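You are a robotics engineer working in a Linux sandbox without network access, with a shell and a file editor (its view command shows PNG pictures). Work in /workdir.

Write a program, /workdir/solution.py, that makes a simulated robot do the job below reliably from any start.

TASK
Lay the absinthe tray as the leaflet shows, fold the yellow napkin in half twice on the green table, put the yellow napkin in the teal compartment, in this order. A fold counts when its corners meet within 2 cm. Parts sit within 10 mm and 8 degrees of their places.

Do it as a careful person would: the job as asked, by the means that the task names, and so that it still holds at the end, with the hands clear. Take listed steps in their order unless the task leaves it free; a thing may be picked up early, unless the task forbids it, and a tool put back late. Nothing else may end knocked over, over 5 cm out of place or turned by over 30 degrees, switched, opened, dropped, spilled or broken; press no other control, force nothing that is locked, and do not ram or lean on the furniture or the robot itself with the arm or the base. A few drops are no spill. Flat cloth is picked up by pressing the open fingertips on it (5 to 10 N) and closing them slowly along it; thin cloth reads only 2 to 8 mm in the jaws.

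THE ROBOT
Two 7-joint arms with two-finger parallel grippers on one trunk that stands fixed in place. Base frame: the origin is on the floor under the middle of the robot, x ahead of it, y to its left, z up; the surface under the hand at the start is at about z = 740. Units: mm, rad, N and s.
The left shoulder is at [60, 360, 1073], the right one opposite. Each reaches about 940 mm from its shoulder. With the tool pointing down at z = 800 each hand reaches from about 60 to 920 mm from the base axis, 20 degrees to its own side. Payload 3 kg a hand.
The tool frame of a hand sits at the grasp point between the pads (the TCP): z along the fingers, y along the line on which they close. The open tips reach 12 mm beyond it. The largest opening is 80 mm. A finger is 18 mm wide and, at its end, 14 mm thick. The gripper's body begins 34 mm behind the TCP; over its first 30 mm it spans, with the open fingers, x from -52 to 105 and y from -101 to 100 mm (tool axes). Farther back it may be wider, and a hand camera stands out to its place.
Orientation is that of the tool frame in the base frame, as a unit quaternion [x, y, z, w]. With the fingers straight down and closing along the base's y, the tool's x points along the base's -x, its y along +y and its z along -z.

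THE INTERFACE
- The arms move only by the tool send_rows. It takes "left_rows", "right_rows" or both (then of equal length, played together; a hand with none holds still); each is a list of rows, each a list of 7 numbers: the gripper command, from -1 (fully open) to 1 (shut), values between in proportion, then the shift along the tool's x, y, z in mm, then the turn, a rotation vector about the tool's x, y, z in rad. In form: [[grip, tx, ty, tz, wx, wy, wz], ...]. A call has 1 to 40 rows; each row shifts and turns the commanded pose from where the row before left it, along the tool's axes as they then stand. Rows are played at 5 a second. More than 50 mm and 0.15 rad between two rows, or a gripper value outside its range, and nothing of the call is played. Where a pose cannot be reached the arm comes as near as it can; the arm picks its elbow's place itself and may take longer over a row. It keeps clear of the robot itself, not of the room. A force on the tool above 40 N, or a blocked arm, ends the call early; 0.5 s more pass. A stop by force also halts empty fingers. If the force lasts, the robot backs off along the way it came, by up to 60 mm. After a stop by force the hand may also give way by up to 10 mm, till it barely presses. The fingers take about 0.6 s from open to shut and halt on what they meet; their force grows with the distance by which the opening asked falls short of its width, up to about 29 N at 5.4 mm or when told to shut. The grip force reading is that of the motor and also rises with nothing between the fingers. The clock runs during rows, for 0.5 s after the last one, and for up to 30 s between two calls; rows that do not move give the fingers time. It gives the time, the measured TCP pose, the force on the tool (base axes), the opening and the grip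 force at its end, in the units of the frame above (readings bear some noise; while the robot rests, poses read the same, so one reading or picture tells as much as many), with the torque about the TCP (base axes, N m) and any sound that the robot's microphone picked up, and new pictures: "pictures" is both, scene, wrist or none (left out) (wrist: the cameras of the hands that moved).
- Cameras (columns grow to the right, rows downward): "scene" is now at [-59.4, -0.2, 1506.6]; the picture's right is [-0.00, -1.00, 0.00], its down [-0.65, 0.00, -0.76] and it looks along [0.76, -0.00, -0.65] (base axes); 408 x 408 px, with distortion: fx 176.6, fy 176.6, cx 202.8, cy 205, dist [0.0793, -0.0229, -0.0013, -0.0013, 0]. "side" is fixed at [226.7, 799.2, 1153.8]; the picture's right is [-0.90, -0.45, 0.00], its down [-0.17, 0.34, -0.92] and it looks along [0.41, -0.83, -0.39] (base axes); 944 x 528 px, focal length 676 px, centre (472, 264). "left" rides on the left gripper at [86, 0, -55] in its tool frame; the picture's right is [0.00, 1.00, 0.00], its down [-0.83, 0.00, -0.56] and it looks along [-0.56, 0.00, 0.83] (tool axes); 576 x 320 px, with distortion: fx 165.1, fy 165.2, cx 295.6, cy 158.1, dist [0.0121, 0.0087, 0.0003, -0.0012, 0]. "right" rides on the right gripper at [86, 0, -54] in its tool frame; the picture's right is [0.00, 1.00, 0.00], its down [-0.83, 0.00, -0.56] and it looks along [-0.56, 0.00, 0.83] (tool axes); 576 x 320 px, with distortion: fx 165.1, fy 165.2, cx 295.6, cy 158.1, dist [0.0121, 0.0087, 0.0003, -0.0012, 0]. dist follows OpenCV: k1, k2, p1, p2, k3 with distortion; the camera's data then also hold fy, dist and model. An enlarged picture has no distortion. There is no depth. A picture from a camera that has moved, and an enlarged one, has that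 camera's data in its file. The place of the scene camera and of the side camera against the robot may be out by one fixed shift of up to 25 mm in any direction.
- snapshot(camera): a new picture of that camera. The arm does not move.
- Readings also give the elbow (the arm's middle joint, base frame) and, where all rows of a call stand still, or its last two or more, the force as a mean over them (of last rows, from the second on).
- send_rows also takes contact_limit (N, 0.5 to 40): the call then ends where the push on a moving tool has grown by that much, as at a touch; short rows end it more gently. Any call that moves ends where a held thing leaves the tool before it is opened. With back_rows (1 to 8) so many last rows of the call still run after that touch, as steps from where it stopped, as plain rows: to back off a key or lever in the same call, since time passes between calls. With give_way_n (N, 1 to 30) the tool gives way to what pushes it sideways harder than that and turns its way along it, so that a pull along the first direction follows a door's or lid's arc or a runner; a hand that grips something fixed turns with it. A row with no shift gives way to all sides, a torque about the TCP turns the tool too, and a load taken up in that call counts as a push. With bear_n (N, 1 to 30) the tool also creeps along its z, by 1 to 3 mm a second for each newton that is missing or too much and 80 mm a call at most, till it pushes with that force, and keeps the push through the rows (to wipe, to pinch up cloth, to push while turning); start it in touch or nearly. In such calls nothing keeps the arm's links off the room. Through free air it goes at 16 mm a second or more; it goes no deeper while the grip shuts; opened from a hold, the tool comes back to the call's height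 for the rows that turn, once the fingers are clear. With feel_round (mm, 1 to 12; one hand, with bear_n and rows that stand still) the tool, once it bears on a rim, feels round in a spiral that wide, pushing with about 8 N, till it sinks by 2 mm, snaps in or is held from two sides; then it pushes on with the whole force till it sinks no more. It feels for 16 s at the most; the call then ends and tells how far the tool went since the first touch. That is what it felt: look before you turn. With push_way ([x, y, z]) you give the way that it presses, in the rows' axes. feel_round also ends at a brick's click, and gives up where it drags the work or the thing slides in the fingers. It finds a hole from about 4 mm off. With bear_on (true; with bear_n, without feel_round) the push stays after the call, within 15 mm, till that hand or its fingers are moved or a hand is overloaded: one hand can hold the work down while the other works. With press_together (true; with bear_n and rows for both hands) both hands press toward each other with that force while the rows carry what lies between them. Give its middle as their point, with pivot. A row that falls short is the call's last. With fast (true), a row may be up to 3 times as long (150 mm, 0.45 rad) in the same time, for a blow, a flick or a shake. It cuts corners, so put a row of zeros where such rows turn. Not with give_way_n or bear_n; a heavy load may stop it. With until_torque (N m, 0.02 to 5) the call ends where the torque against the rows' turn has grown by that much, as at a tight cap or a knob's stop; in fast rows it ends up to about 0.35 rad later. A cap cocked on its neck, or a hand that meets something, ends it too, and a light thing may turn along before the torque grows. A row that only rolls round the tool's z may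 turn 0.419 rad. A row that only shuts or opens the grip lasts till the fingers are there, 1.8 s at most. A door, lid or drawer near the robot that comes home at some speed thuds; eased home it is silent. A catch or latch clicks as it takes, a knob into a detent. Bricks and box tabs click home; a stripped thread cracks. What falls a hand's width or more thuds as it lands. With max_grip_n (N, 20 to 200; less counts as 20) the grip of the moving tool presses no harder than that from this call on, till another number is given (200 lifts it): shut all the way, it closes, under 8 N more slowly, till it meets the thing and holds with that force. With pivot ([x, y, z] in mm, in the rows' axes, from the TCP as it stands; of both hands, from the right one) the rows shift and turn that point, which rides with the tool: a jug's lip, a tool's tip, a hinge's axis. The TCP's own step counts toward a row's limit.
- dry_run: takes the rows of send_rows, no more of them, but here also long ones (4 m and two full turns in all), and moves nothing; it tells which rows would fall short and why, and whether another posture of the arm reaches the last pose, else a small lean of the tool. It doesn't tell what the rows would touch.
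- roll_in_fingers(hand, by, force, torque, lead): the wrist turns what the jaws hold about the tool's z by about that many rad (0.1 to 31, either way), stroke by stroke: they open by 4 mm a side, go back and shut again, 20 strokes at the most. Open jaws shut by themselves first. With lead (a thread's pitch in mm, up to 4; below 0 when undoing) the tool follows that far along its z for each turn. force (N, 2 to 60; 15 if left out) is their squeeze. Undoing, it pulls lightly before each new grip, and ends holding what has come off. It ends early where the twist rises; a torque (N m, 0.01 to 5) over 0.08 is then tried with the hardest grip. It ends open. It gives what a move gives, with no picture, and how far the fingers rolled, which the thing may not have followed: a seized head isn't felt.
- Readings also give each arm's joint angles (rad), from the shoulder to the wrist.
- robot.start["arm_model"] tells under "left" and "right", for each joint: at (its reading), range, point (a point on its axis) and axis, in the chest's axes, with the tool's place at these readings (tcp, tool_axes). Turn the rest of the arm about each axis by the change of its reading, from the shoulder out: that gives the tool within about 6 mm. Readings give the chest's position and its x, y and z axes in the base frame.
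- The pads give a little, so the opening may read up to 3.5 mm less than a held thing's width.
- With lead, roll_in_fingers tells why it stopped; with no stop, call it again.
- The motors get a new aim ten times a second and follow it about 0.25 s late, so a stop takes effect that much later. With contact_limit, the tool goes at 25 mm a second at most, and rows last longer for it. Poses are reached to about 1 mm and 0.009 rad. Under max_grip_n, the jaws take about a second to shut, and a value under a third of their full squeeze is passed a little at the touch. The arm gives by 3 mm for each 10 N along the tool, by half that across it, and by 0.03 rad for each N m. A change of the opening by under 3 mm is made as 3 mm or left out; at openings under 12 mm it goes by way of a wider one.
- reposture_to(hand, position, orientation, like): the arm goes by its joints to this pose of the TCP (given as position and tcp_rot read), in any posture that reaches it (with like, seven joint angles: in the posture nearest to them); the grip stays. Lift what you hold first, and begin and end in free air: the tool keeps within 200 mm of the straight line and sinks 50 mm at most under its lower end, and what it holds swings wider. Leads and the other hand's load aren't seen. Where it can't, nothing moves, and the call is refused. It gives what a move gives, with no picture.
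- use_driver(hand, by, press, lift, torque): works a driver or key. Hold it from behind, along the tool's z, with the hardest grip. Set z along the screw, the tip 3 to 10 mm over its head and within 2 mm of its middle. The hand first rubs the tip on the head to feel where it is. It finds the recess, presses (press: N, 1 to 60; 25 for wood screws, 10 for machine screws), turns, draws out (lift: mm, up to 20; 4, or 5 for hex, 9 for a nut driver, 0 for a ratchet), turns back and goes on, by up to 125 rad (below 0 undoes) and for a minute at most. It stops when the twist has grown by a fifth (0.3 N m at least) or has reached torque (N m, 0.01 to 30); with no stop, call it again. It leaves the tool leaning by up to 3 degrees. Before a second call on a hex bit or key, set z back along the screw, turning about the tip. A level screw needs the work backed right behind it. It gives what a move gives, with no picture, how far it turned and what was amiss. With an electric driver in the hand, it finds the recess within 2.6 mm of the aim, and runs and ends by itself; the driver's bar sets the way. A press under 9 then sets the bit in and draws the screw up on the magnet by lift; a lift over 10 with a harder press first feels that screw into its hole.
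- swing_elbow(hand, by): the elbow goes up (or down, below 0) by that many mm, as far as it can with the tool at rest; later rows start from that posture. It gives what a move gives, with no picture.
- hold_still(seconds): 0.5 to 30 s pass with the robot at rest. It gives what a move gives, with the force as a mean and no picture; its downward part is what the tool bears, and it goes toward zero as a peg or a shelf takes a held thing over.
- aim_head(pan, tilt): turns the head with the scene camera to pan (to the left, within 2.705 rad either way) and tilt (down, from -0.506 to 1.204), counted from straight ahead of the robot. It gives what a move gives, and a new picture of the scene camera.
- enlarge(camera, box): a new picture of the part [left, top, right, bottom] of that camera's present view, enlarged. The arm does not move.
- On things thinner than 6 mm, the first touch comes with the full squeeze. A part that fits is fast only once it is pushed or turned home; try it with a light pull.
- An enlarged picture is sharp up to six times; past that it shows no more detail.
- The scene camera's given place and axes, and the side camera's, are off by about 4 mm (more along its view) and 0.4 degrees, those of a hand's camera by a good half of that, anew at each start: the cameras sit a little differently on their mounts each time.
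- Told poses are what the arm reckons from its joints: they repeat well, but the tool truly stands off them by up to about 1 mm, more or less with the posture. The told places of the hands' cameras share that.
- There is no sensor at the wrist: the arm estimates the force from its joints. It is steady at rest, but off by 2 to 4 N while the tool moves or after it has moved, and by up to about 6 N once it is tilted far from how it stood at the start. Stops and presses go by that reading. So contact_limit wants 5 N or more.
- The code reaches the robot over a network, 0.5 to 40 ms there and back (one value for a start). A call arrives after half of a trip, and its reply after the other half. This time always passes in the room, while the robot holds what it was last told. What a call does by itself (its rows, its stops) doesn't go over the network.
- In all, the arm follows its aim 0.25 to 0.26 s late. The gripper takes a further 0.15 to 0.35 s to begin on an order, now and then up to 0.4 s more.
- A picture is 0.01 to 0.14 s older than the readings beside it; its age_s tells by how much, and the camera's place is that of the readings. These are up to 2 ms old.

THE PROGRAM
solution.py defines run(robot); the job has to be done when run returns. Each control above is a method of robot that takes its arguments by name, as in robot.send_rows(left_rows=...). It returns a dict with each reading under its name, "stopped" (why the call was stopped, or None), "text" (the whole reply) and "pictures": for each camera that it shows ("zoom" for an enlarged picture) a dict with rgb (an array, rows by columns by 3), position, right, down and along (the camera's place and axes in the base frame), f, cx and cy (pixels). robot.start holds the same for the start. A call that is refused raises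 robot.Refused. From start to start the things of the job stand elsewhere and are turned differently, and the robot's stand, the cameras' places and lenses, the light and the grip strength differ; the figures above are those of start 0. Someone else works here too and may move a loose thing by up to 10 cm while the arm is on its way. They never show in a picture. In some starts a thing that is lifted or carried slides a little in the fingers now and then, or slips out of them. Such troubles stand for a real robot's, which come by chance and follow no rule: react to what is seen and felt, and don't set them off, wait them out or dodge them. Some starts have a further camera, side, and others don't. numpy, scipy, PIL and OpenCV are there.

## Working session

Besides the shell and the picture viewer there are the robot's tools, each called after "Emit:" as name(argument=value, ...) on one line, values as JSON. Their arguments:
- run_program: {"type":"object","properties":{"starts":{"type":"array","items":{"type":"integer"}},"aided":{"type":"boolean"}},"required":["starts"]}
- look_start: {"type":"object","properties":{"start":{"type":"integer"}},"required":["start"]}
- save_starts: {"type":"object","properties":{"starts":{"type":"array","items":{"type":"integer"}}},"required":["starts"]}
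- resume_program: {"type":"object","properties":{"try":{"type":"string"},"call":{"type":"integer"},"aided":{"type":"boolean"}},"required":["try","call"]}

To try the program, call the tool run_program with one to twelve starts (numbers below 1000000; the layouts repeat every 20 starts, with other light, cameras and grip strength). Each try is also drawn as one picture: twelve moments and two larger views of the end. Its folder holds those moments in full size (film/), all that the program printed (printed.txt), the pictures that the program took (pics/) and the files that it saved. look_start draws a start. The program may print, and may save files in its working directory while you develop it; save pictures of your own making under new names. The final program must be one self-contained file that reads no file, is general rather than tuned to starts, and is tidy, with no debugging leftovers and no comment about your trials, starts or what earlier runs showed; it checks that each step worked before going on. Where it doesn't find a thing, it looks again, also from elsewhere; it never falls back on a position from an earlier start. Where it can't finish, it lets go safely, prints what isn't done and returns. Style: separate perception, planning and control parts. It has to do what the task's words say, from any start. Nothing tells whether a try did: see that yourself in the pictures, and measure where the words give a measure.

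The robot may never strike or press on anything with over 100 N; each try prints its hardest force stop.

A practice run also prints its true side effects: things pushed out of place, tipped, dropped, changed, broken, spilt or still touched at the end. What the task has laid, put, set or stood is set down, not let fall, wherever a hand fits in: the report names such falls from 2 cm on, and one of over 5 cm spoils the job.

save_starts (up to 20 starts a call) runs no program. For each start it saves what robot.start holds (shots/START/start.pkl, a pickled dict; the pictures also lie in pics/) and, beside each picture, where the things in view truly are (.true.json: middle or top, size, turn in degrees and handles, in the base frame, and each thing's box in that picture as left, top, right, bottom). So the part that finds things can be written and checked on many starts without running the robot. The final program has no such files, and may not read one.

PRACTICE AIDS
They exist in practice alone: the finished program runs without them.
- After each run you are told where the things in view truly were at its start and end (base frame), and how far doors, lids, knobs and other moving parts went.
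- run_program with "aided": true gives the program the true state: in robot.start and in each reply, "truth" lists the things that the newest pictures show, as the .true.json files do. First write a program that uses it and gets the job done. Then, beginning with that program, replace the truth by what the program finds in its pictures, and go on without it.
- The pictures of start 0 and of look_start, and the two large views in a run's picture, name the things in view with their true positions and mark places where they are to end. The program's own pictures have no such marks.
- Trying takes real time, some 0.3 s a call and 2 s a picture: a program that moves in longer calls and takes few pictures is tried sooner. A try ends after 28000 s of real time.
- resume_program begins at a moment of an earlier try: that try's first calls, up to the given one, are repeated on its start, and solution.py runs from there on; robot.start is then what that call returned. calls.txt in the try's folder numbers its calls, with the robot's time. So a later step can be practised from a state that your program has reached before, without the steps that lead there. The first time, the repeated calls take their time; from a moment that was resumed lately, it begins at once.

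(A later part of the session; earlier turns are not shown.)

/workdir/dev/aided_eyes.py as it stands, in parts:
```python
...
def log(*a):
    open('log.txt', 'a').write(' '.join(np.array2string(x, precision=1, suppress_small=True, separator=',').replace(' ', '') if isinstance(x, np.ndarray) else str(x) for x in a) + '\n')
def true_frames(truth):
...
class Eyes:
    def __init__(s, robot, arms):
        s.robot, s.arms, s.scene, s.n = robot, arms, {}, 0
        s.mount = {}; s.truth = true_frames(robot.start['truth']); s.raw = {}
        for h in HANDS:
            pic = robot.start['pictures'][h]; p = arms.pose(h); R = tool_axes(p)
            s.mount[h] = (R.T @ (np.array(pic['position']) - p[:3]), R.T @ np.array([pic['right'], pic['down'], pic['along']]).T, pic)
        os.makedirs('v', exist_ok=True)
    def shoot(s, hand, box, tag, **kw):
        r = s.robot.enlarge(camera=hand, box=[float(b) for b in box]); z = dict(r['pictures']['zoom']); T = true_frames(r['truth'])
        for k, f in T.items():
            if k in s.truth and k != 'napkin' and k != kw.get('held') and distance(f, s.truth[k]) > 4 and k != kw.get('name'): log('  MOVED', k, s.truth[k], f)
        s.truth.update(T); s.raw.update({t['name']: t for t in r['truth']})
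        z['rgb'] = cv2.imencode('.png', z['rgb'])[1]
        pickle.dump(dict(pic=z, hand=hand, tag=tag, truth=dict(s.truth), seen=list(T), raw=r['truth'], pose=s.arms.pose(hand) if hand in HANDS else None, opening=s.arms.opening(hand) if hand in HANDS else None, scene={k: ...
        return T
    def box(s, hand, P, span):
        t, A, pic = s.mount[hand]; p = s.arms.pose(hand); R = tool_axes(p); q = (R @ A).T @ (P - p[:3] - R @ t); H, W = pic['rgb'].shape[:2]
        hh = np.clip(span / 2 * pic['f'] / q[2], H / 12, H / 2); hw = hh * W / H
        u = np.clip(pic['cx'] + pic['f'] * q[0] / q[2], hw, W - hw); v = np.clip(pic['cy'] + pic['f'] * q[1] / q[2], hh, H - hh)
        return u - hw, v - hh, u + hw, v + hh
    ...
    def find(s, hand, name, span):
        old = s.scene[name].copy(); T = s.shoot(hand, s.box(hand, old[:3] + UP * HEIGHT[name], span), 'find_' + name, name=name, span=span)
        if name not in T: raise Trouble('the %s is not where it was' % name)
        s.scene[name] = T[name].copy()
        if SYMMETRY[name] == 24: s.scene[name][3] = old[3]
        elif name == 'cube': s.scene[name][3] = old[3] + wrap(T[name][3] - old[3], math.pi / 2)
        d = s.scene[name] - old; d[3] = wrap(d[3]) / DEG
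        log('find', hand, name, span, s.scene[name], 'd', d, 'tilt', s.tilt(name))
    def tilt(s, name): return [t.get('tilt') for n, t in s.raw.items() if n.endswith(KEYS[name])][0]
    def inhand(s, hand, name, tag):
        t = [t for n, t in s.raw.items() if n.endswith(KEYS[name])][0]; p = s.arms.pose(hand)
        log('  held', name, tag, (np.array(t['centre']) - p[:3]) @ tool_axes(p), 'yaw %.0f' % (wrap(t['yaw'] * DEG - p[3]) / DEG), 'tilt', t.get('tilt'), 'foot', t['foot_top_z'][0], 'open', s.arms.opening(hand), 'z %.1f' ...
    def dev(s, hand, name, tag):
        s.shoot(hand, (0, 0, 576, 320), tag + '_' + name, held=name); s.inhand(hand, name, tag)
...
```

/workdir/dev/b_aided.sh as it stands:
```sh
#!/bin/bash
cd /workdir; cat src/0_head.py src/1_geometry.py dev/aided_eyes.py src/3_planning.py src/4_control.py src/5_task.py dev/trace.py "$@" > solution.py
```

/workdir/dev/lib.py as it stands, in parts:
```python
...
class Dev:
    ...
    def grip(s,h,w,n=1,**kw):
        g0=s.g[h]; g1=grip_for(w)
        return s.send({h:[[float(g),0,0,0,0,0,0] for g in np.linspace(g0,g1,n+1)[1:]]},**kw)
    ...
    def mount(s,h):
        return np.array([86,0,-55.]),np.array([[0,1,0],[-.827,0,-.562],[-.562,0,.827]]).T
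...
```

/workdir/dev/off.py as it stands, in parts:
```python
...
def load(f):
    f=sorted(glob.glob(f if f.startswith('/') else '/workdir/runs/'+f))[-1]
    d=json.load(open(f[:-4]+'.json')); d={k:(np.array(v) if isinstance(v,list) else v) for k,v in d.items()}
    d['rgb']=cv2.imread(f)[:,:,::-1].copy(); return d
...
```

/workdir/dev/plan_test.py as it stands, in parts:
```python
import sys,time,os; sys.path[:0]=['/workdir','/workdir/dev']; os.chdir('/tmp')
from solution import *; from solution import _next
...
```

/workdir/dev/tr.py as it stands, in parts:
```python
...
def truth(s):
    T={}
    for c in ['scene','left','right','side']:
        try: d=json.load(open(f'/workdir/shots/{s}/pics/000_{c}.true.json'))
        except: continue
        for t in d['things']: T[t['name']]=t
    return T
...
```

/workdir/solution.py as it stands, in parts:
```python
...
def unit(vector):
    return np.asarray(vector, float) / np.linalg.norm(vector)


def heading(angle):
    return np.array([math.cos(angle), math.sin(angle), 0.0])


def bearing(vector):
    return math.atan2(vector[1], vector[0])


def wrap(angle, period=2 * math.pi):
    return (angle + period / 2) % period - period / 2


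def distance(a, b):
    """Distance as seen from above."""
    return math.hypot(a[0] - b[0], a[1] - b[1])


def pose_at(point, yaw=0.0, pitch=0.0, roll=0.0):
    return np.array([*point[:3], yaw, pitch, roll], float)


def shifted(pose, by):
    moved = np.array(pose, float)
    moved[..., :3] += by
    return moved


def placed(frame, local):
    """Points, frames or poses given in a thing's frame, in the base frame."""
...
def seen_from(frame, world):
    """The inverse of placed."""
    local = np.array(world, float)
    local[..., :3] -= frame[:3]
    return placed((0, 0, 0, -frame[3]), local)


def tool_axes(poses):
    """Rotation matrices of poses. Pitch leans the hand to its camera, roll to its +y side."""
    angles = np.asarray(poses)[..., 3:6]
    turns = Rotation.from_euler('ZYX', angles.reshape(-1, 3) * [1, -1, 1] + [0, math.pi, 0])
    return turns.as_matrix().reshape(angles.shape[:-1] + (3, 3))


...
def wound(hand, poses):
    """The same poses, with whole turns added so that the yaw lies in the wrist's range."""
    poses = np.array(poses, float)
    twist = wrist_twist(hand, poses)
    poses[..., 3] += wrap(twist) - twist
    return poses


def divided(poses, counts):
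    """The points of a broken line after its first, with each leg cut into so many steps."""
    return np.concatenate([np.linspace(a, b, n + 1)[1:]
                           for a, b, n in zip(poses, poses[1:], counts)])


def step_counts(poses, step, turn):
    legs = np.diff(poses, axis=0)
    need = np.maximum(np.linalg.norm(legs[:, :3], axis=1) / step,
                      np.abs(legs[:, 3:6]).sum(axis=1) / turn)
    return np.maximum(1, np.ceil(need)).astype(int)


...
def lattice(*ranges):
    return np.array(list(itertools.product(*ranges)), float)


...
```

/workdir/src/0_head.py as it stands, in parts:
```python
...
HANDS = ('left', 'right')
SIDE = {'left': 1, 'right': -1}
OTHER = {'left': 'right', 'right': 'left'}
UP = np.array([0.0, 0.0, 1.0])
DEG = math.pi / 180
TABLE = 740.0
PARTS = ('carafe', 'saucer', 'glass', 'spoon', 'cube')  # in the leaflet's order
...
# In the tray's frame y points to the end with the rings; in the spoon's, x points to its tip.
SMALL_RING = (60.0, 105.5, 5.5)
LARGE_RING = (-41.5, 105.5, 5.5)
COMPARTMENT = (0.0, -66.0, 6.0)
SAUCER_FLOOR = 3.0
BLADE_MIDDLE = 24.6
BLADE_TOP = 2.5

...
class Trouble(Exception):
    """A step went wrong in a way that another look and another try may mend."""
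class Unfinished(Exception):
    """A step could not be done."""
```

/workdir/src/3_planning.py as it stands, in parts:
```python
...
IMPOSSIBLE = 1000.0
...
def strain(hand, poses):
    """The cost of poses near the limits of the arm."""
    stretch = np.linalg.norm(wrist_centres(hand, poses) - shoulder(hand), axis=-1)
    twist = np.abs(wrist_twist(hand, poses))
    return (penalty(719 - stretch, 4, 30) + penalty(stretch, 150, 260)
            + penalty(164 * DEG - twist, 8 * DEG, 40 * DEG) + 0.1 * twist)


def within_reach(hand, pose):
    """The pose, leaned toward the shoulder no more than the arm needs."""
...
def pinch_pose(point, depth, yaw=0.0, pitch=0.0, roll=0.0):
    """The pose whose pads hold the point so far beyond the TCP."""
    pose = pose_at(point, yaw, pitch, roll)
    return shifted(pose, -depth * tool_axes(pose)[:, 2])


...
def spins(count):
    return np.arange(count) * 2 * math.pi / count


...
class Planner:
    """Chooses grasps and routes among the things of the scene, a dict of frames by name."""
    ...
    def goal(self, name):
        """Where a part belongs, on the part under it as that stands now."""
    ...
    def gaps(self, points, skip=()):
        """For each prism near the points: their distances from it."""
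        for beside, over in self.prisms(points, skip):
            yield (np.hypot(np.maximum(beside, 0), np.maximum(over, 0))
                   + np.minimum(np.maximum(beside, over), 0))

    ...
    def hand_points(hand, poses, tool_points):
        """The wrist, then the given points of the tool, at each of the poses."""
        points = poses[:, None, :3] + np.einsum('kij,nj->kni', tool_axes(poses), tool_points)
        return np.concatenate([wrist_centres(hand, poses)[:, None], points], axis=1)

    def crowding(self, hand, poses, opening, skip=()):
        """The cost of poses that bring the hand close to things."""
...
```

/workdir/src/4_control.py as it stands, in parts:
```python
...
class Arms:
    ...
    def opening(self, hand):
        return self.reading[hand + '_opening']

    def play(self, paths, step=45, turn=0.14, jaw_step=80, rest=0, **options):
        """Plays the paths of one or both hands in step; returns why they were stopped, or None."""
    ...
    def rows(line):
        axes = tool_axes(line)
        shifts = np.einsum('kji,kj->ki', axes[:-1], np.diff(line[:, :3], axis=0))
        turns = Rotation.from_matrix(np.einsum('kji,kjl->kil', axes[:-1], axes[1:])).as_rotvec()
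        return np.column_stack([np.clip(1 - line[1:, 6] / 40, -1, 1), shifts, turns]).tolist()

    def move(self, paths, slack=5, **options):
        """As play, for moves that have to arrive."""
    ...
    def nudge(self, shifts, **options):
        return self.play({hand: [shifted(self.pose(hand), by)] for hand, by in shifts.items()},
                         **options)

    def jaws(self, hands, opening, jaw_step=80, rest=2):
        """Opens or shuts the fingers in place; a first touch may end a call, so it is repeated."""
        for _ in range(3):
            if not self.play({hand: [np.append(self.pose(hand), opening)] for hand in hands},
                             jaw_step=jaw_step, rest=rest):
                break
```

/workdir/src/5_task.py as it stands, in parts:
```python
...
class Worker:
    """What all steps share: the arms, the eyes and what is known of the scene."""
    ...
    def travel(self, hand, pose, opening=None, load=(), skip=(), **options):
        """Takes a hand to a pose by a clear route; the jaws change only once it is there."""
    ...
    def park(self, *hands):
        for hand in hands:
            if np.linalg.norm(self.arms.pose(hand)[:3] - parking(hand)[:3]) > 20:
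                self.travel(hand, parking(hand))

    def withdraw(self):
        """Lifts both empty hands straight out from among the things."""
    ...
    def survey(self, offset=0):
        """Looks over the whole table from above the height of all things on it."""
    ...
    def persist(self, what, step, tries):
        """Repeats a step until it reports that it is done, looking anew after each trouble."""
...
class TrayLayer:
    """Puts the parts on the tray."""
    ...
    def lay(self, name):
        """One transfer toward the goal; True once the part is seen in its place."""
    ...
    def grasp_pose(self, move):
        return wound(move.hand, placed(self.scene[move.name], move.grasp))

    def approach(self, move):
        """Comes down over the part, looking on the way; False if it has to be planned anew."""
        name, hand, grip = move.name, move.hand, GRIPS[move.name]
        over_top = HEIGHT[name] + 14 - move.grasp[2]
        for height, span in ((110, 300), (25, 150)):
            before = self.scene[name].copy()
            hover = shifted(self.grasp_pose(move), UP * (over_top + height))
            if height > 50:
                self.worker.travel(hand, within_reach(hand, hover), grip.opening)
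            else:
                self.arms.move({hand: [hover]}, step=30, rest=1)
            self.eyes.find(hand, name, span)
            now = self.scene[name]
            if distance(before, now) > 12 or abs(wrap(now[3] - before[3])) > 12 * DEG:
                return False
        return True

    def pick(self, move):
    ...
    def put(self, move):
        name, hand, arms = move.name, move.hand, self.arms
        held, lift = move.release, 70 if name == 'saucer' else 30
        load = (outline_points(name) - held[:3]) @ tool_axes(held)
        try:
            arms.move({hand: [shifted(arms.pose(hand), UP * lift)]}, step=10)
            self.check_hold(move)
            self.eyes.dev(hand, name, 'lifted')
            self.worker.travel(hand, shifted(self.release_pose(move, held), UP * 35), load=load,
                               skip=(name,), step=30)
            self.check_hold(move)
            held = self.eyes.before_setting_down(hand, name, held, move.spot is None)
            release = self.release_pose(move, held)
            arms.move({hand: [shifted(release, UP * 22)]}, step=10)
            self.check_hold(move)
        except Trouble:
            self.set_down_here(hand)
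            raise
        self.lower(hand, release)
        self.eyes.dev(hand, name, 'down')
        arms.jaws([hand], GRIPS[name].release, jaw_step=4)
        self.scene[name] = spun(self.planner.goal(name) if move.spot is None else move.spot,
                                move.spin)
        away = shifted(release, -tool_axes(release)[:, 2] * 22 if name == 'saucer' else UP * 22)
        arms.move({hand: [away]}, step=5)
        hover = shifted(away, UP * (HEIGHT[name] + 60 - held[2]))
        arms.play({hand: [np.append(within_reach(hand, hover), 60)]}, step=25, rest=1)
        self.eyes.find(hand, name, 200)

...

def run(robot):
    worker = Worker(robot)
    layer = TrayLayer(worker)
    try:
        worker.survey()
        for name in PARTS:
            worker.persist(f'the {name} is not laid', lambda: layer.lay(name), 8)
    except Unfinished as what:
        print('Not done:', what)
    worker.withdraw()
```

View /tmp/m.png

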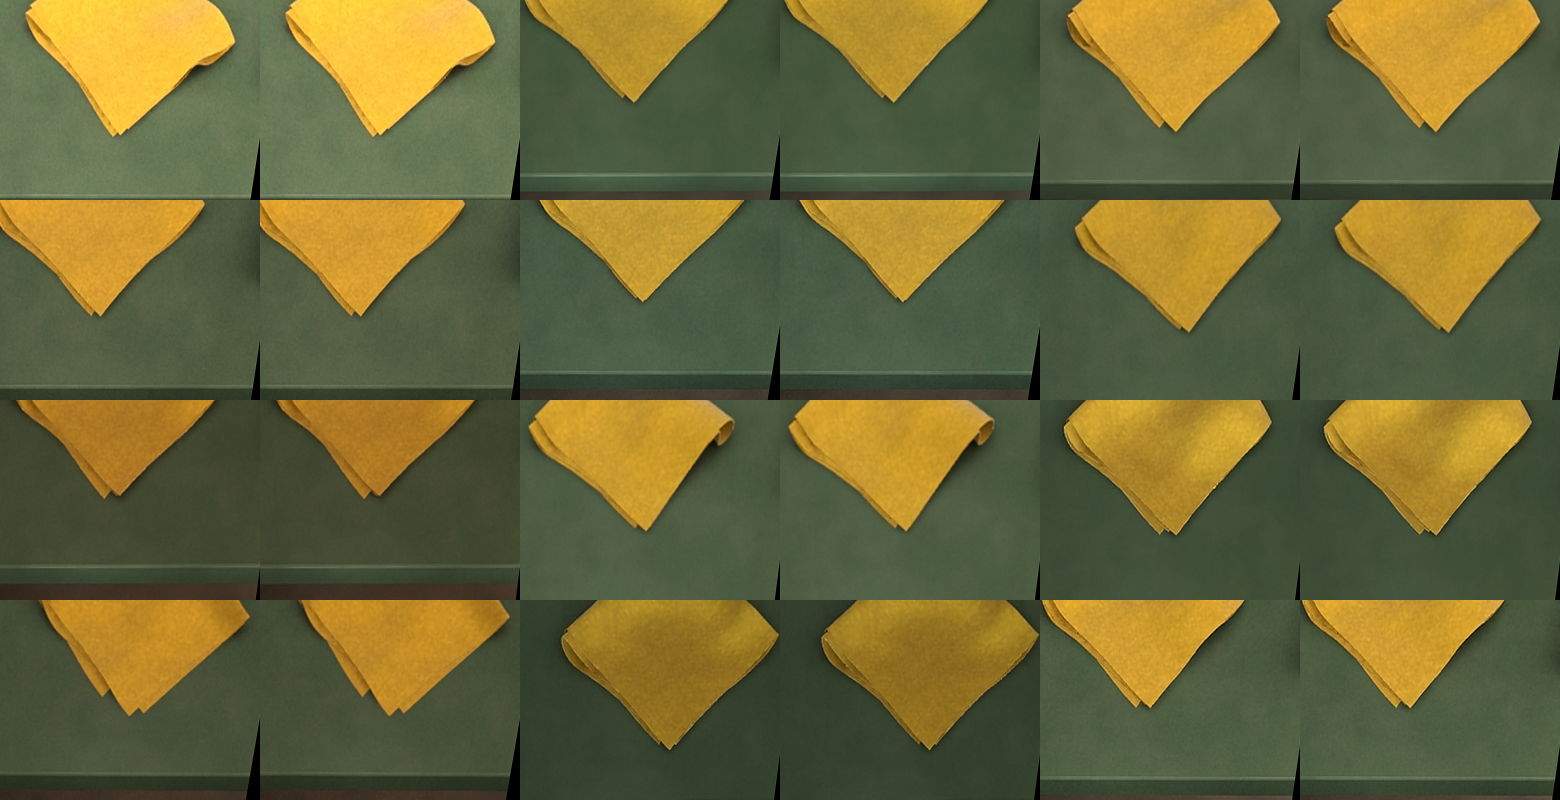

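```bash
cd /workdir; for d in runs/055_*; do python - $d <<'E'
import json,sys
L={e['tag']:e for e in json.load(open(sys.argv[1]+'/log.json'))}; v=L['f1']['P']
print(v,'tau',[21,32,45][v%3],'roll',v//4,'y0',[0,30][v%2],[L[k]['S'] for k in('free','push','clamp','in')],L['clamp']['P'],L['push']['P'],L['in']['P'],L['f1']['o'])
E
done | sort -k3,3n
python - <<'E'
p='/workdir/src/0_head.py'; s=open(p).read()
s=s.replace("105.5, 5.5)","105.5, 6.0)").replace("SAUCER_FLOOR = 3.0","SAUCER_FLOOR = 5.0").replace("BLADE_TOP = 2.5","BLADE_TOP = 2.0")
open(p,'w').write(s)
E
cat > src/3b_cloth_planning.py <<'E'

def pair_paths(frames, holds):
    """Both hands ride as one body: the paths of poses in its frame along a list of frames."""
    paths = {}
    for hand, hold in holds.items():
        path = np.array([placed(frame, hold) for frame in frames])
        path[:, 3] += wound(hand, path[0])[3] - path[0, 3]
        paths[hand] = list(path)
    return paths


class ClothPlanner:
    """Where the hands go for each fold, and for taking the folded napkin to the tray.

    A fold is made by pinching the crease at both ends, lifting it till both halves hang, and
    laying them down again. The two creases lie at 45 degrees to the table's front edge, so
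    that the loose corners end up pointing to that edge, where they can be taken together.
    """

    FIRST_WAY, SECOND_WAY = -45 * DEG, 45 * DEG
    FIRST_LAYING = [(-180, 0, 172, 0), (-180, 0, 140, 0), (-120, 0, 97, 0), (0, 0, 6, 0)]
    SECOND_LAYING = [(-210, -30, 185, 0), (-210, -30, 140, 0), (-200, -30, 130, 0),
                     (-105, -15, 55, 0), (-45, -6, 8, 0), (0, 0, 8, 0)]
    TRAY_LAYING = [(-185, 0, 230), (-185, 0, 190), (-140, 0, 150), (-50, 0, 60), (0, 0, 8)]
    HANGING = np.array([(x * width, y, z) for z, width in ((60, 70), (100, 108), (150, 60), (205, 0))
                        for x in (-1, 0, 1) for y in (-20, 20)], float)

    def __init__(self, planner):
        self.planner, self.scene = planner, planner.scene

    def hand_cost(self, paths, opening):
        return sum((strain(hand, np.array(path))
                    + self.planner.crowding(hand, np.array(path), opening, ('table',))).max()
                   for hand, path in paths.items())

    def cloth_cost(self, points, skip=('table',)):
        return sum(8 * (max(0, 35 - gap.min()) / 35) ** 2 for gap in self.planner.gaps(points, skip))

    def side_pinches(self, corners):
        """The frame of the first crease and the hands on its ends; None if one has no room."""
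        near_left, near_right, far_right, far_left = corners
        way = bearing(far_left - near_left + far_right - near_right)
        frame = np.array([*corners.mean(axis=0)[:2], TABLE + 13, way])
        holds = {}
        for hand, middle in zip(HANDS, ((near_left + far_left) / 2, (near_right + far_right) / 2)):
            x, y, _ = seen_from(frame, middle)
            options = [pinch_pose((x, y - 20 * SIDE[hand], -12), 12, -SIDE[hand] * math.pi / 2, lean)
                       for lean in (0, -10 * DEG, -20 * DEG)]
            costs = [self.hand_cost(pair_paths([frame], {hand: pose}), 60) - pose[4] * 12
                     for pose in options]
            holds[hand] = options[np.argmin(costs)] if min(costs) < IMPOSSIBLE else None
        return frame, holds

    @staticmethod
    def crease_pinches(strip):
        """The hands across a strip, whose frame lies mid on its open edges, x to the crease."""
        return {'left': wound('left', placed(strip, (3, -1, 0, 0, 15 * DEG, 0))),
                'right': wound('right', placed(strip, (128, -1, 0, math.pi, 15 * DEG, 0)))}

    def lane(self, x, z, way, cost_of):
        """The frame in which a laying ends, at the best distance from the things on either side."""
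        ends = [np.array([self.scene['table'][0] + x, y, z, way]) for y in range(-200, 201, 20)]
        costs = [cost_of(end) + abs(end[1] + 25) / 100 for end in ends]
        if min(costs) >= IMPOSSIBLE:
            raise Unfinished('there is no room to fold the napkin')
        return ends[np.argmin(costs)]

    def first_laying(self, holds):
        def cost_of(end):
            strip = placed(end, (-130, 0, 2, 0))
            pinches = {hand: [pose] for hand, pose in self.crease_pinches(strip).items()}
            return (self.hand_cost(pair_paths(placed(end, self.FIRST_LAYING), holds), 30)
                    + self.hand_cost(pinches, 60)
                    + self.cloth_cost(placed(end, lattice(range(-200, 26, 25), (-155, 155), (-8,)))))
        return placed(self.lane(204, TABLE + 13, self.FIRST_WAY, cost_of), self.FIRST_LAYING)

    def second_laying(self, holds):
        def cost_of(end):
            closed = placed(end, (0, -80, 0))
            pushes = [pose_at(closed - [x, 0, 0]) for x in (0, 90)]
            clamp = pose_at((self.scene['table'][0], closed[1], TABLE + 15), math.pi / 2, 0, 0.4)
            return (self.hand_cost(pair_paths(placed(end, self.SECOND_LAYING), holds), 30)
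                    + self.hand_cost({'right': [*pushes, clamp]}, 44)
                    + self.cloth_cost(placed(end, lattice(range(-225, 1, 25), (-115, 85), (-10,)))))
        return placed(self.lane(198, TABLE + 15.5, self.SECOND_WAY, cost_of), self.SECOND_LAYING)

    def edge_clamp(self, tip, lean):
        """Paths that bring one finger under the corners that overhang the table, and shut on them."""
        front, wide = self.scene['table'][0], 80
        overhang, deep = front - tip[0], min(28, wide * math.sin(lean) - 9)
        out = max(8, overhang + 2 - deep * math.tan(lean))

        def lower_tip(before, z, opening):
            pose = pinch_pose((front - before, tip[1], TABLE + z), 12, math.pi / 2, 0, lean)
            return np.append(shifted(pose, -tool_axes(pose)[:, 1] * max(opening, 4) / 2), opening)

        under = lower_tip(max(out, overhang + 10), -deep, wide)
        above = shifted(under, (30, 0, 160))
        above[5] /= 2
        closing = [lower_tip(out, -deep, wide), lower_tip(max(6, out - 8), -0.35 * deep, wide),
                   lower_tip(8, 1, wide - 10), lower_tip(6, 6, 16), lower_tip(6, 6, 0)]
        return [above, shifted(under, UP * 50), under], closing

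    @staticmethod
    def peeling(clamp):
        """From the clamp up and over the table, till the napkin hangs."""
        return [shifted([*clamp[:5], clamp[5] * lean], by) for by, lean in (
            ((3, 0, 30), 1), ((40, 0, 110), 0.55), ((110, 0, 200), 0.15), ((150, 0, 250), 0))]

    def tray_laying(self):
        """The right hand's path along the best diagonal of the compartment, and that diagonal."""
        tray, options = self.scene['tray'], []
        for way, flip in itertools.product(tray[3] + spins(4) + math.pi / 4, (1, -1)):
            end = np.array([*placed(tray, COMPARTMENT) + 52 * heading(way) + UP * 14, way])
            path = np.array([within_reach('right', placed(end, (*point, flip * math.pi / 2, 0, 0)))
                             for point in self.TRAY_LAYING])
            path[:, 3] = np.unwrap(path[:, 3])
            dense = divided(path, step_counts(path, 30, 1))
            cloth = self.planner.hand_points('right', path[:2] * [1, 1, 1, 1, 0, 0], self.HANGING)
            lying = placed(end, lattice((-52,), (-106, 106), (20, 60)))
            cost = (self.hand_cost({'right': [path[0], *dense, shifted(path[-1], 25 * heading(way) + UP * 60)]}, 36)
                    + 3 * self.cloth_cost(np.vstack([*cloth[:, 1:], lying]), ('table', 'tray'))
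                    + 5 * np.abs(path[:, 4:]).max() + 0.5 * (flip > 0))
            options.append((cost, list(path), way))
        cost, path, way = min(options, key=lambda option: option[0])
        if cost >= IMPOSSIBLE:
            raise Trouble('no way to lay the napkin in the compartment')
        return path, heading(way)

E
python - <<'E'
p='/workdir/src/5_task.py'; s=open(p).read()
i=s.index('def run(robot):'); open(p,'w').write(s[:i].rstrip()+'\n\n')
s=open(p).read()
s=s.replace("            self.eyes.dev(hand, name, 'lifted')\n","")
s=s.replace('''        for height, span in ((110, 300), (25, 150)):
            before = self.scene[name].copy()
            hover = shifted(self.grasp_pose(move), UP * (over_top + height))
            if height > 50:
                self.worker.travel(hand, within_reach(hand, hover), grip.opening)
            else:
                self.arms.move({hand: [hover]}, step=30, rest=1)
            self.eyes.find(hand, name, span)
            now = self.scene[name]
            if distance(before, now) > 12 or abs(wrap(now[3] - before[3])) > 12 * DEG:
                return False
        return True
''','''        planned = self.scene[name].copy()
        for height in (110, 25, 25, 25):
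            before = self.scene[name].copy()
            hover = shifted(self.grasp_pose(move), UP * (over_top + height))
            if height > 50:
                self.worker.travel(hand, within_reach(hand, hover), grip.opening)
            else:
                self.arms.move({hand: [hover]}, step=30, rest=1)
            now = self.eyes.find(hand, name, 300 if height > 50 else 150)
            if distance(planned, now) > 12 or abs(wrap(now[3] - planned[3])) > 12 * DEG:
                break
            if height < 50 and distance(before, now) < 3.5:
                return True
        return False
''')
open(p,'w').write(s)
p='/workdir/src/4_control.py'; s=open(p).read()
s=s.replace("def jaws(self, hands, opening, jaw_step=80, rest=2):","def jaws(self, hands, opening, jaw_step=80, rest=2, **options):").replace("jaw_step=jaw_step, rest=rest):","jaw_step=jaw_step, rest=rest, **options):")
s=s.rstrip()+'''

    def wait(self, hands, rows, **options):
        self.nudge({hand: np.zeros(3) for hand in hands}, rest=rows - 1, **options)

    def press(self, hand, force, touch):
        """Presses down with a force, which the arm's give of about 2 N per mm tells best."""
        start = self.pose(hand)[2]
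        depth = start - touch + 0.8
        self.nudge({hand: -UP * depth}, step=3, rest=2)
        given = depth - (start - self.pose(hand)[2])
        self.nudge({hand: -UP * (force / 2 - given)}, rest=2)

    def can_follow(self, hand, path):
        line = np.array([np.append(self.pose(hand), 80), *path])
        reply = self.robot.dry_run(**{hand + '_rows': self.rows(line)})
        return 'fall short' not in reply['text']

'''
open(p,'w').write(s)
p='/workdir/dev/aided_eyes.py'; s=open(p).read()
s=s.replace("'tilt', s.tilt(name))\n","'tilt', s.tilt(name))\n        return s.scene[name]\n")
s=s.replace("s.mount[h] = (R.T","s.mount[h] = (R.T").replace("        os.makedirs","        s.head = robot.start['pictures']['scene']\n        os.makedirs")
s+='''    def corners(s, tag, way=math.pi / 4):
        C = s.truth['napkin']; L = seen_from([*C.mean(0), way], C) * [1, -1, 1]
        log('NAP', tag, 'S %.1f' % max(np.linalg.norm(a - b) for a in C for b in C), L.round().astype(int), 'at', C.mean(0), 'open', s.arms.opening('left'), s.arms.opening('right'), 't', s.arms.reading['time_s']); return C
    def headshot(s, P, span, tag):
        pic = s.head; q = np.array([pic['right'], pic['down'], pic['along']]) @ (P - np.array(pic['position'])); hh = max(34, span / 2 * pic['f'] / q[2])
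        u = np.clip(pic['cx'] + pic['f'] * q[0] / q[2], hh, 408 - hh); v = np.clip(pic['cy'] + pic['f'] * q[1] / q[2], hh, 408 - hh)
        s.shoot('scene', (u - hh, v - hh, u + hh, v + hh), tag); return s.corners(tag)
    def flat_napkin(s, hand, P):
        s.shoot(hand, s.box(hand, P, 420), 'flat'); s.napkin = s.truth['napkin']; return s.napkin
    def napkin_sides(s, corners):
        for h, k in zip(HANDS, ((0, 3), (1, 2))): s.shoot(h, s.box(h, corners[list(k)].mean(0), 230), 'side')
        return s.truth['napkin']
    def strip(s, hand, P):
        s.shoot(hand, s.box(hand, P, 240), 'strip'); C = s.corners('strip'); c = C[0] + C[3] - C[1] - C[2]
        return np.array([*C.mean(0)[:2], TABLE + 1, bearing(c) - math.pi / 2])
    def corner_spread(s, P):
        C = s.headshot(P, 150, 'held'); return max(np.linalg.norm(a - b) for a in C for b in C)
    def folded(s, hand, P):
        s.shoot(hand, s.box(hand, P, 330), 'folded'); C = s.corners('folded'); z = pickle.load(open('v/%03d_folded.pkl' % (s.n - 1), 'rb'))['pic']
        a = cv2.GaussianBlur(cv2.imdecode(z['rgb'], 1), (0, 0), 1).astype('f4'); m = ((a[..., 0] > a[..., 1] * 1.05) & (a[..., 1] > a[..., 2] * 1.7) & (a[..., 1] > a[..., 0] * .55) & (a[..., 0] > 40)).astype('u1')
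        uv = max(cv2.findContours(m, cv2.RETR_EXTERNAL, cv2.CHAIN_APPROX_NONE)[0], key=cv2.contourArea)[:, 0] + .5
        v = ((uv - [z['cx'], z['cy']]) / z['f']) @ np.array([z['right'], z['down']]) + z['along']; O = z['position'] + v * ((746 - z['position'][2]) / v[:, 2:])
        X = C.mean(0); g = unit((np.array([t for n, t in s.raw.items() if n.endswith('napkin')][0]['centre']) - X) * [1, 1, 0]); F = [*X, bearing(g)]; L = seen_from(F, O)
        cuts = [L[abs(L[:, 0] - a) < 3, 1] for a in (130, 145, 160)]
        K = placed(F, (145 + np.mean([np.ptp(q) for q in cuts]) / 2, np.mean([(q.max() + q.min()) / 2 for q in cuts]), 0))
        return X, K
    def loose_corners_from_head(s, P):
        return s.headshot(P, 200, 'push').mean(0)
    def overhang(s, hand, P):
        s.shoot(hand, s.box(hand, P, 150), 'over'); C = s.corners('over'); return np.array([C[:, 0].min(), C[:, 1].mean(), 740])
    def napkin_in_tray(s, hand, P):
        s.shoot(hand, s.box(hand, P, 330), 'end'); s.corners('end')
        log('   centre', seen_from(s.scene['tray'], [t for n, t in s.raw.items() if n.endswith('napkin')][0]['centre']) - COMPARTMENT); return True
'''
open(p,'w').write(s)
E
cat > src/6_cloth.py <<'E'

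class NapkinFolder:
    """Folds the napkin twice and takes it to the tray."""

    def __init__(self, worker):
        self.worker, self.arms, self.eyes = worker, worker.arms, worker.eyes
        self.scene, self.planner = worker.scene, ClothPlanner(worker.planner)
        self.middle = None

    def look_from_above(self, hand, point, yaw, height):
        """Sets a hand's camera straight over a point."""
        pose = pose_at(point + UP * height, yaw, -19 * DEG)
        self.worker.park(OTHER[hand])
        self.worker.travel(hand, within_reach(hand, shifted(pose, -tool_axes(pose) @ (86, 0, -55))), 80)

    def holds(self, way):
        """The frame midway between the hands, and their poses in it."""
        poses = {hand: self.arms.pose(hand) for hand in HANDS}
        frame = np.array([*(poses['left'] + poses['right'])[:3] / 2, way])
        return frame, {hand: seen_from(frame, pose) for hand, pose in poses.items()}

    def carry(self, frames, holds, **options):
        self.arms.move(pair_paths(frames, holds), slack=12, **options)

    def let_go(self):
        self.arms.jaws(HANDS, 30, jaw_step=15, rest=0)
        self.arms.nudge({hand: UP * 60 for hand in HANDS})
        self.arms.nudge({hand: UP * 120 for hand in HANDS})

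    def check_pinches(self, least):
        """Lets the cloth down again unless each hand has enough of it."""
        if any(self.arms.opening(hand) < thickness for hand, thickness in least.items()):
            self.arms.nudge({hand: UP * (TABLE + 18 - self.arms.pose(hand)[2]) for hand in HANDS},
                            step=10)
            self.let_go()
            return False
        return True

    def fold_first(self):
        arms = self.arms
        self.look_from_above('left', self.eyes.napkin.mean(axis=0), 0, 380)
        corners = self.eyes.flat_napkin('left', self.eyes.napkin.mean(axis=0))
        frame, holds = self.planner.side_pinches(corners)
        for hand, path in pair_paths([shifted(frame, UP * 190)], holds).items():
            self.worker.travel(hand, path[0], 60)
        frame, holds = self.planner.side_pinches(self.eyes.napkin_sides(corners))
        laying = self.planner.first_laying(holds)
        self.carry([shifted(frame, UP * 50), shifted(frame, UP * 4)], holds, step=30)
        arms.wait(HANDS, 6, bear_n=7)
        arms.jaws(HANDS, 0, jaw_step=4, rest=0, bear_n=7)
        arms.wait(HANDS, 3)
        frame, holds = self.holds(frame[3])
        arms.nudge({hand: UP * 30 for hand in HANDS}, step=15)
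        self.eyes.corners('pinch1')
        if not self.check_pinches({'left': 0.5, 'right': 0.5}):
            return False
        hanging = shifted(frame, UP * 172)
        self.carry([hanging], holds, step=15)
        self.carry([(hanging + laying[0]) / 2, laying[0]], holds, step=20, turn=0.08, rest=3)
        self.carry(laying[1:], holds, step=15)
        self.let_go()
        self.middle = placed(laying[-1], (-55, 0, -18))
        return True

    def pinch_crease(self, strip):
        """Pinches up a ridge at the open edges, then takes that ridge at the first crease too."""
        arms, pinches = self.arms, self.planner.crease_pinches(strip)
        across = heading(strip[3])
        self.worker.travel('left', shifted(pinches['left'], UP * 150 - 60 * across), 60)
        self.worker.travel('right', shifted(pinches['right'], UP * 150 + 40 * across), 46)
        for heights in ((60, 82), (24, 46), (19, 41)):
            arms.move({hand: [shifted(pinches[hand], UP * z)] for hand, z in zip(HANDS, heights)},
                      step=30, rest=2 * (heights[0] < 20))
        arms.press('left', 7, TABLE + 15.2)
        arms.jaws(['left'], 0, jaw_step=4, rest=3)
        arms.nudge({'left': UP * 28.5}, step=10, rest=2)
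        arms.nudge({'right': -UP * 22}, step=11, rest=2)
        arms.press('right', 3, TABLE + 15.6)
        arms.jaws(['right'], 0, jaw_step=4, rest=3)
        arms.nudge({'right': UP * 1.5})
        height = arms.pose('right')[2] + 25 - strip[2]
        arms.play({hand: [shifted(pose, UP * height)] for hand, pose in pinches.items()}, step=10)

    def fold_second(self):
        arms = self.arms
        self.look_from_above('left', self.middle, -45 * DEG, 260)
        strip = self.eyes.strip('left', self.middle)
        self.pinch_crease(strip)
        self.eyes.corners('pinch2')
        if not self.check_pinches({'left': 2.3, 'right': 1.5}):
            return False
        way, across = strip[3] + math.pi / 2, heading(strip[3])
        frame, holds = self.holds(way)
        hanging = placed(frame, (-20, 0, TABLE + 190.5 - frame[2], 0))
        self.carry([hanging], holds, step=15, rest=2)
        arms.nudge({'left': -12 * across, 'right': 12 * across}, step=1, contact_limit=5)
        frame, holds = self.holds(way)
        laying = self.planner.second_laying(holds)
        self.carry(laying[:1], holds, step=20, turn=0.07, rest=3)
        loose = placed(laying[-1], (-150, 70, -22))
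        self.eyes.headshot(loose, 200, 'hang')
        for tries_left in (1, 0):
            self.carry(laying[1:], holds, step=15)
            if self.eyes.corner_spread(loose) < 16 or not tries_left:
                break
            self.carry([shifted(laying[3], UP * 45), shifted(laying[0], 55 * heading(way)), laying[0]],
                       holds, step=25, rest=3)
        self.let_go()
        self.middle = placed(laying[-1], (-75, -5, -18))
        return True

    def push_to_edge(self):
        """Slides the folded napkin, by its closed corner, till the loose corners overhang."""
        arms, front = self.arms, self.scene['table'][0]
        self.look_from_above('right', self.middle - [30, 0, 0], 0, 300)
        loose, closed = self.eyes.folded('right', self.middle - [30, 0, 0])
        back = unit((closed - loose) * [1, 1, 0])
        pose = pose_at((*closed[:2], TABLE + 13.5), bearing(back))
        self.worker.travel('right', shifted(pose, 8 * back + UP * 50), 44)
        arms.move({'right': [shifted(pose, 8 * back + UP * 8)]}, step=25)
        arms.move({'right': [shifted(pose, 8 * back)]}, step=4)
        offset = loose - self.eyes.loose_corners_from_head(loose)
        pose = shifted(pose, -13 * back)
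        for _ in range(4):
            missing = (loose[0] - front + 36) / back[0]
            if missing < 3:
                break
            pose = shifted(pose, -missing * back)
            arms.move({'right': [pose]}, step=8)
            loose = self.eyes.loose_corners_from_head(loose - missing * back) + offset
        arms.move({'right': [shifted(pose, 15 * back), shifted(pose, 15 * back + UP * 100)]}, step=20)
        self.middle = (loose + pose[:3]) / 2
        return loose

    def clamp(self, loose):
        """Takes all four loose corners at the table's edge; False if some are missed."""
        arms, front = self.arms, self.scene['table'][0]
        self.worker.travel('right', pose_at((front + 25, loose[1], TABLE + 150), math.pi / 2), 80)
        tip = self.eyes.overhang('right', loose)
        for lean in np.array([32, 27, 22, 19]) * DEG:
            approach, closing = self.planner.edge_clamp(tip, lean)
            if arms.can_follow('right', approach + closing):
                break
        else:
            raise Unfinished('the napkin cannot be reached at the edge of the table')
        arms.move({'right': approach}, step=25)
        arms.play({'right': closing}, step=4, jaw_step=6)
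        arms.jaws(['right'], 0, rest=4)
        log('clamp lean %.0f' % (lean / DEG), 'open', arms.opening('right'))
        if arms.opening('right') > 2.5:
            return True
        arms.play({'right': closing[::-1] + approach[::-1]}, step=10, jaw_step=10)
        return False

    def stow(self):
        arms = self.arms
        if not self.clamp(self.push_to_edge()):
            return False
        path, way = self.planner.tray_laying()
        log('tray laying', seen_from(self.scene['tray'], path[-1]), path[0])
        arms.move({'right': self.planner.peeling(arms.pose('right'))}, step=15, rest=2)
        self.worker.travel('right', path[0], load=self.planner.HANGING, step=25)
        arms.wait(['right'], 3)
        self.eyes.headshot(path[0][:3] - UP * 100, 320, 'hangX')
        arms.move({'right': path[1:]}, step=15, slack=10)
        arms.jaws(['right'], 36, jaw_step=12, rest=0)
        arms.move({'right': [shifted(path[-1], 12 * way + UP * 12),
                             shifted(path[-1], 25 * way + UP * 60)]}, step=10, slack=10)
        middle = placed(self.scene['tray'], COMPARTMENT)
        self.look_from_above('right', middle, 0, 300)
        return self.eyes.napkin_in_tray('right', middle)


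def run(robot):
    worker = Worker(robot)
    layer, folder = TrayLayer(worker), NapkinFolder(worker)
    try:
        worker.survey()
        for name in PARTS:
            worker.persist(f'the {name} is not laid', lambda: layer.lay(name), 10)
        worker.persist('the napkin is not folded', folder.fold_first, 3)
        worker.persist('the napkin is folded only once', folder.fold_second, 3)
        worker.persist('the napkin is not in the compartment', folder.stow, 3)
    except Unfinished as what:
        print('Not done:', what)
    worker.withdraw()
E
sed -i 's#src/3_planning.py src/4_control.py src/5_task.py#src/3_planning.py src/3b_cloth_planning.py src/4_control.py src/5_task.py src/6_cloth.py#' dev/b_aided.sh; dev/b_aided.sh
cat > /tmp/t2.py <<'E'
import sys,time,os; sys.path[:0]=['/workdir','/workdir/dev']; os.chdir('/tmp')
from solution import *
from tr import truth
for s in range(20):
    T=true_frames(list(truth(s).values())); nap=T.pop('napkin')
    if 'leaflet' not in T: T['leaflet']=np.array([T['table'][0]+420,0,740,0.])
    P=Planner(T); t=time.time()
    for n in PARTS: T[n]=P.goal(n)
    C=ClothPlanner(P); f,h=C.side_pinches(nap); L=C.first_laying(h)
    strip=placed(L[-1],(-130,0,-18,0)); pin=C.crease_pinches(strip); fr=np.array([*(pin['left']+pin['right'])[:3]/2,strip[3]+math.pi/2]); h2={k:seen_from(fr,v) for k,v in pin.items()}
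    L2=C.second_laying(h2); path,way=C.tray_laying()
    print(s,'lean',h['right'][4].round(2),'c1 %.1f'%C.hand_cost(pair_paths([f],h),60),'lanes',L[-1][1],L2[-1][1],'c %.1f %.1f'%(C.hand_cost(pair_paths(L,h),30),C.hand_cost(pair_paths(L2,h2),30)),'end',seen_from(T['tray'],path[-1])[:2].round(),'yaw %.0f'%(path[0][3]/DEG),'lean %.0f'%(np.abs(np.array(path)[:,4:]).max()/DEG),'c %.1f'%C.hand_cost({'right':path},36),'%.1fs'%(time.time()-t))
print(np.round(C.edge_clamp(np.array([T['table'][0]-38,-70,740]),.5)[1],1))
E
python /tmp/t2.py
```

```text
0 tau 21 roll 0 y0 0 [10.5, 10.2, 22.5, 13.9] 3.2 [[103, 13, 1], [-35.0, 0.0, 1.0]] [8.0, 10.0] [30.3, 30.3]
3 tau 21 roll 0 y0 30 [16.9, 16.6, 21.0, 20.7] 3.2 [[95, 23, -1], [-36.0, 0.0, 2.0]] [14.0, 13.0] [30.0, 30.0]
6 tau 21 roll 1 y0 0 [16.2, 16.6, 27.1, 18.9] 3.2 [[98, 22, -1], [-36.0, 0.0, 2.0]] [19.0, 0.0] [30.1, 30.2]
9 tau 21 roll 2 y0 30 [17.0, 17.1, 24.7, 21.6] 3.0 [[86, 21, -1], [-37.0, 0.0, 0.0]] [10.0, -3.0] [30.0, 30.0]
1 tau 32 roll 0 y0 30 [13.3, 13.6, 19.0, 14.5] 3.2 [[104, 24, 1], [-34.0, 0.0, 1.0]] [15.0, 4.0] [30.2, 30.2]
10 tau 32 roll 2 y0 0 [18.1, 17.2, 21.8, 20.1] 4.5 [[80, 17, 0], [-36.0, 0.0, 1.0]] [16.0, -1.0] [30.2, 30.2]
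4 tau 32 roll 1 y0 0 [14.0, 13.5, 15.2, 15.3] 3.5 [[102, 10, 1], [-35.0, 0.0, 1.0]] [17.0, 18.0] [30.0, 30.4]
7 tau 32 roll 1 y0 30 [12.7, 12.4, 15.0, 14.5] 4.6 [[98, 20, -1], [-36.0, 0.0, 1.0]] [16.0, 10.0] [30.4, 30.4]
11 tau 45 roll 2 y0 30 [17.6, 16.2, 15.1, 26.4] 4.2 [[89, 27, 5, 1], [-36.0, -0.0, 1.0]] [19.0, 29.0] [30.5, 30.4]
2 tau 45 roll 0 y0 0 [15.3, 15.2, 15.3, 16.4] 3.6 [[98, 25, 1], [-34.0, 0.0, 2.0]] [15.0, 8.0] [30.2, 30.2]
5 tau 45 roll 1 y0 30 [11.2, 11.1, 11.2, 12.4] 3.4 [[101, 30, 2], [-25.0, -2.0, 1.0]] [3.0, -7.0] [30.4, 30.1]
8 tau 45 roll 2 y0 0 [44.9, 44.4, 45.5, 42.2] 3.8 [[100, 43, 1], [-35.0, 0.0, -1.0]] [24.0, 9.0] [29.9, 30.2]
0 lean 0.0 c1 0.1 lanes 0.0 120.0 c 0.2 0.2 end [ 37. -29.] yaw 26 lean 0 c 0.1 0.4s
1 lean 0.0 c1 0.1 lanes -20.0 80.0 c 0.8 0.2 end [ 37. -29.] yaw -33 lean 0 c 0.2 0.2s
2 lean 0.0 c1 0.1 lanes 20.0 120.0 c 0.2 0.2 end [ 37. -29.] yaw 52 lean 0 c 1.7 0.3s
3 lean 0.0 c1 0.1 lanes -20.0 0.0 c 0.2 0.2 end [-37. -29.] yaw 145 lean 0 c 0.6 0.3s
4 lean 0.0 c1 0.1 lanes -40.0 60.0 c 5.6 0.2 end [ 37. -29.] yaw 31 lean 0 c 0.1 0.3s
5 lean 0.0 c1 0.5 lanes 0.0 100.0 c 0.2 0.2 end [-37. -29.] yaw 28 lean 0 c 0.1 0.3s
6 lean 0.0 c1 0.1 lanes 80.0 100.0 c 0.2 2.0 end [ 37. -29.] yaw 48 lean 14 c 1.7 0.3sTraceback (most recent call last):
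  File "/tmp/t2.py", line 9, in <module>
    C=ClothPlanner(P); f,h=C.side_pinches(nap); L=C.first_laying(h)
                                                  ~~~~~~~~~~~~~~^^^
  File "/workdir/solution.py", line 585, in first_laying
    return placed(self.lane(204, TABLE + 13, self.FIRST_WAY, cost_of), self.FIRST_LAYING)
                  ~~~~~~~~~^^^^^^^^^^^^^^^^^^^^^^^^^^^^^^^^^^^^^^^^^^
  File "/workdir/solution.py", line 573, in lane
    costs = [cost_of(end) + abs(end[1] + 25) / 100 for end in ends]
             ~~~~~~~^^^^^
  File "/workdir/solution.py", line 582, in cost_of
    return (self.hand_cost(pair_paths(placed(end, self.FIRST_LAYING), holds), 30)
                           ~~~~~~~~~~^^^^^^^^^^^^^^^^^^^^^^^^^^^^^^^^^^^^^^^
  File "/workdir/solution.py", line 516, in pair_paths
    path = np.array([placed(frame, hold) for frame in frames])
                     ~~~~~~^^^^^^^^^^^^^
  File "/workdir/solution.py", line 98, in placed
    world[..., 0] = cos * local[..., 0] - sin * local[..., 1]
                          ~~~~~^^^^^^^^
IndexError: too many indices for array: array is 0-dimensional, but 1 were indexed
```

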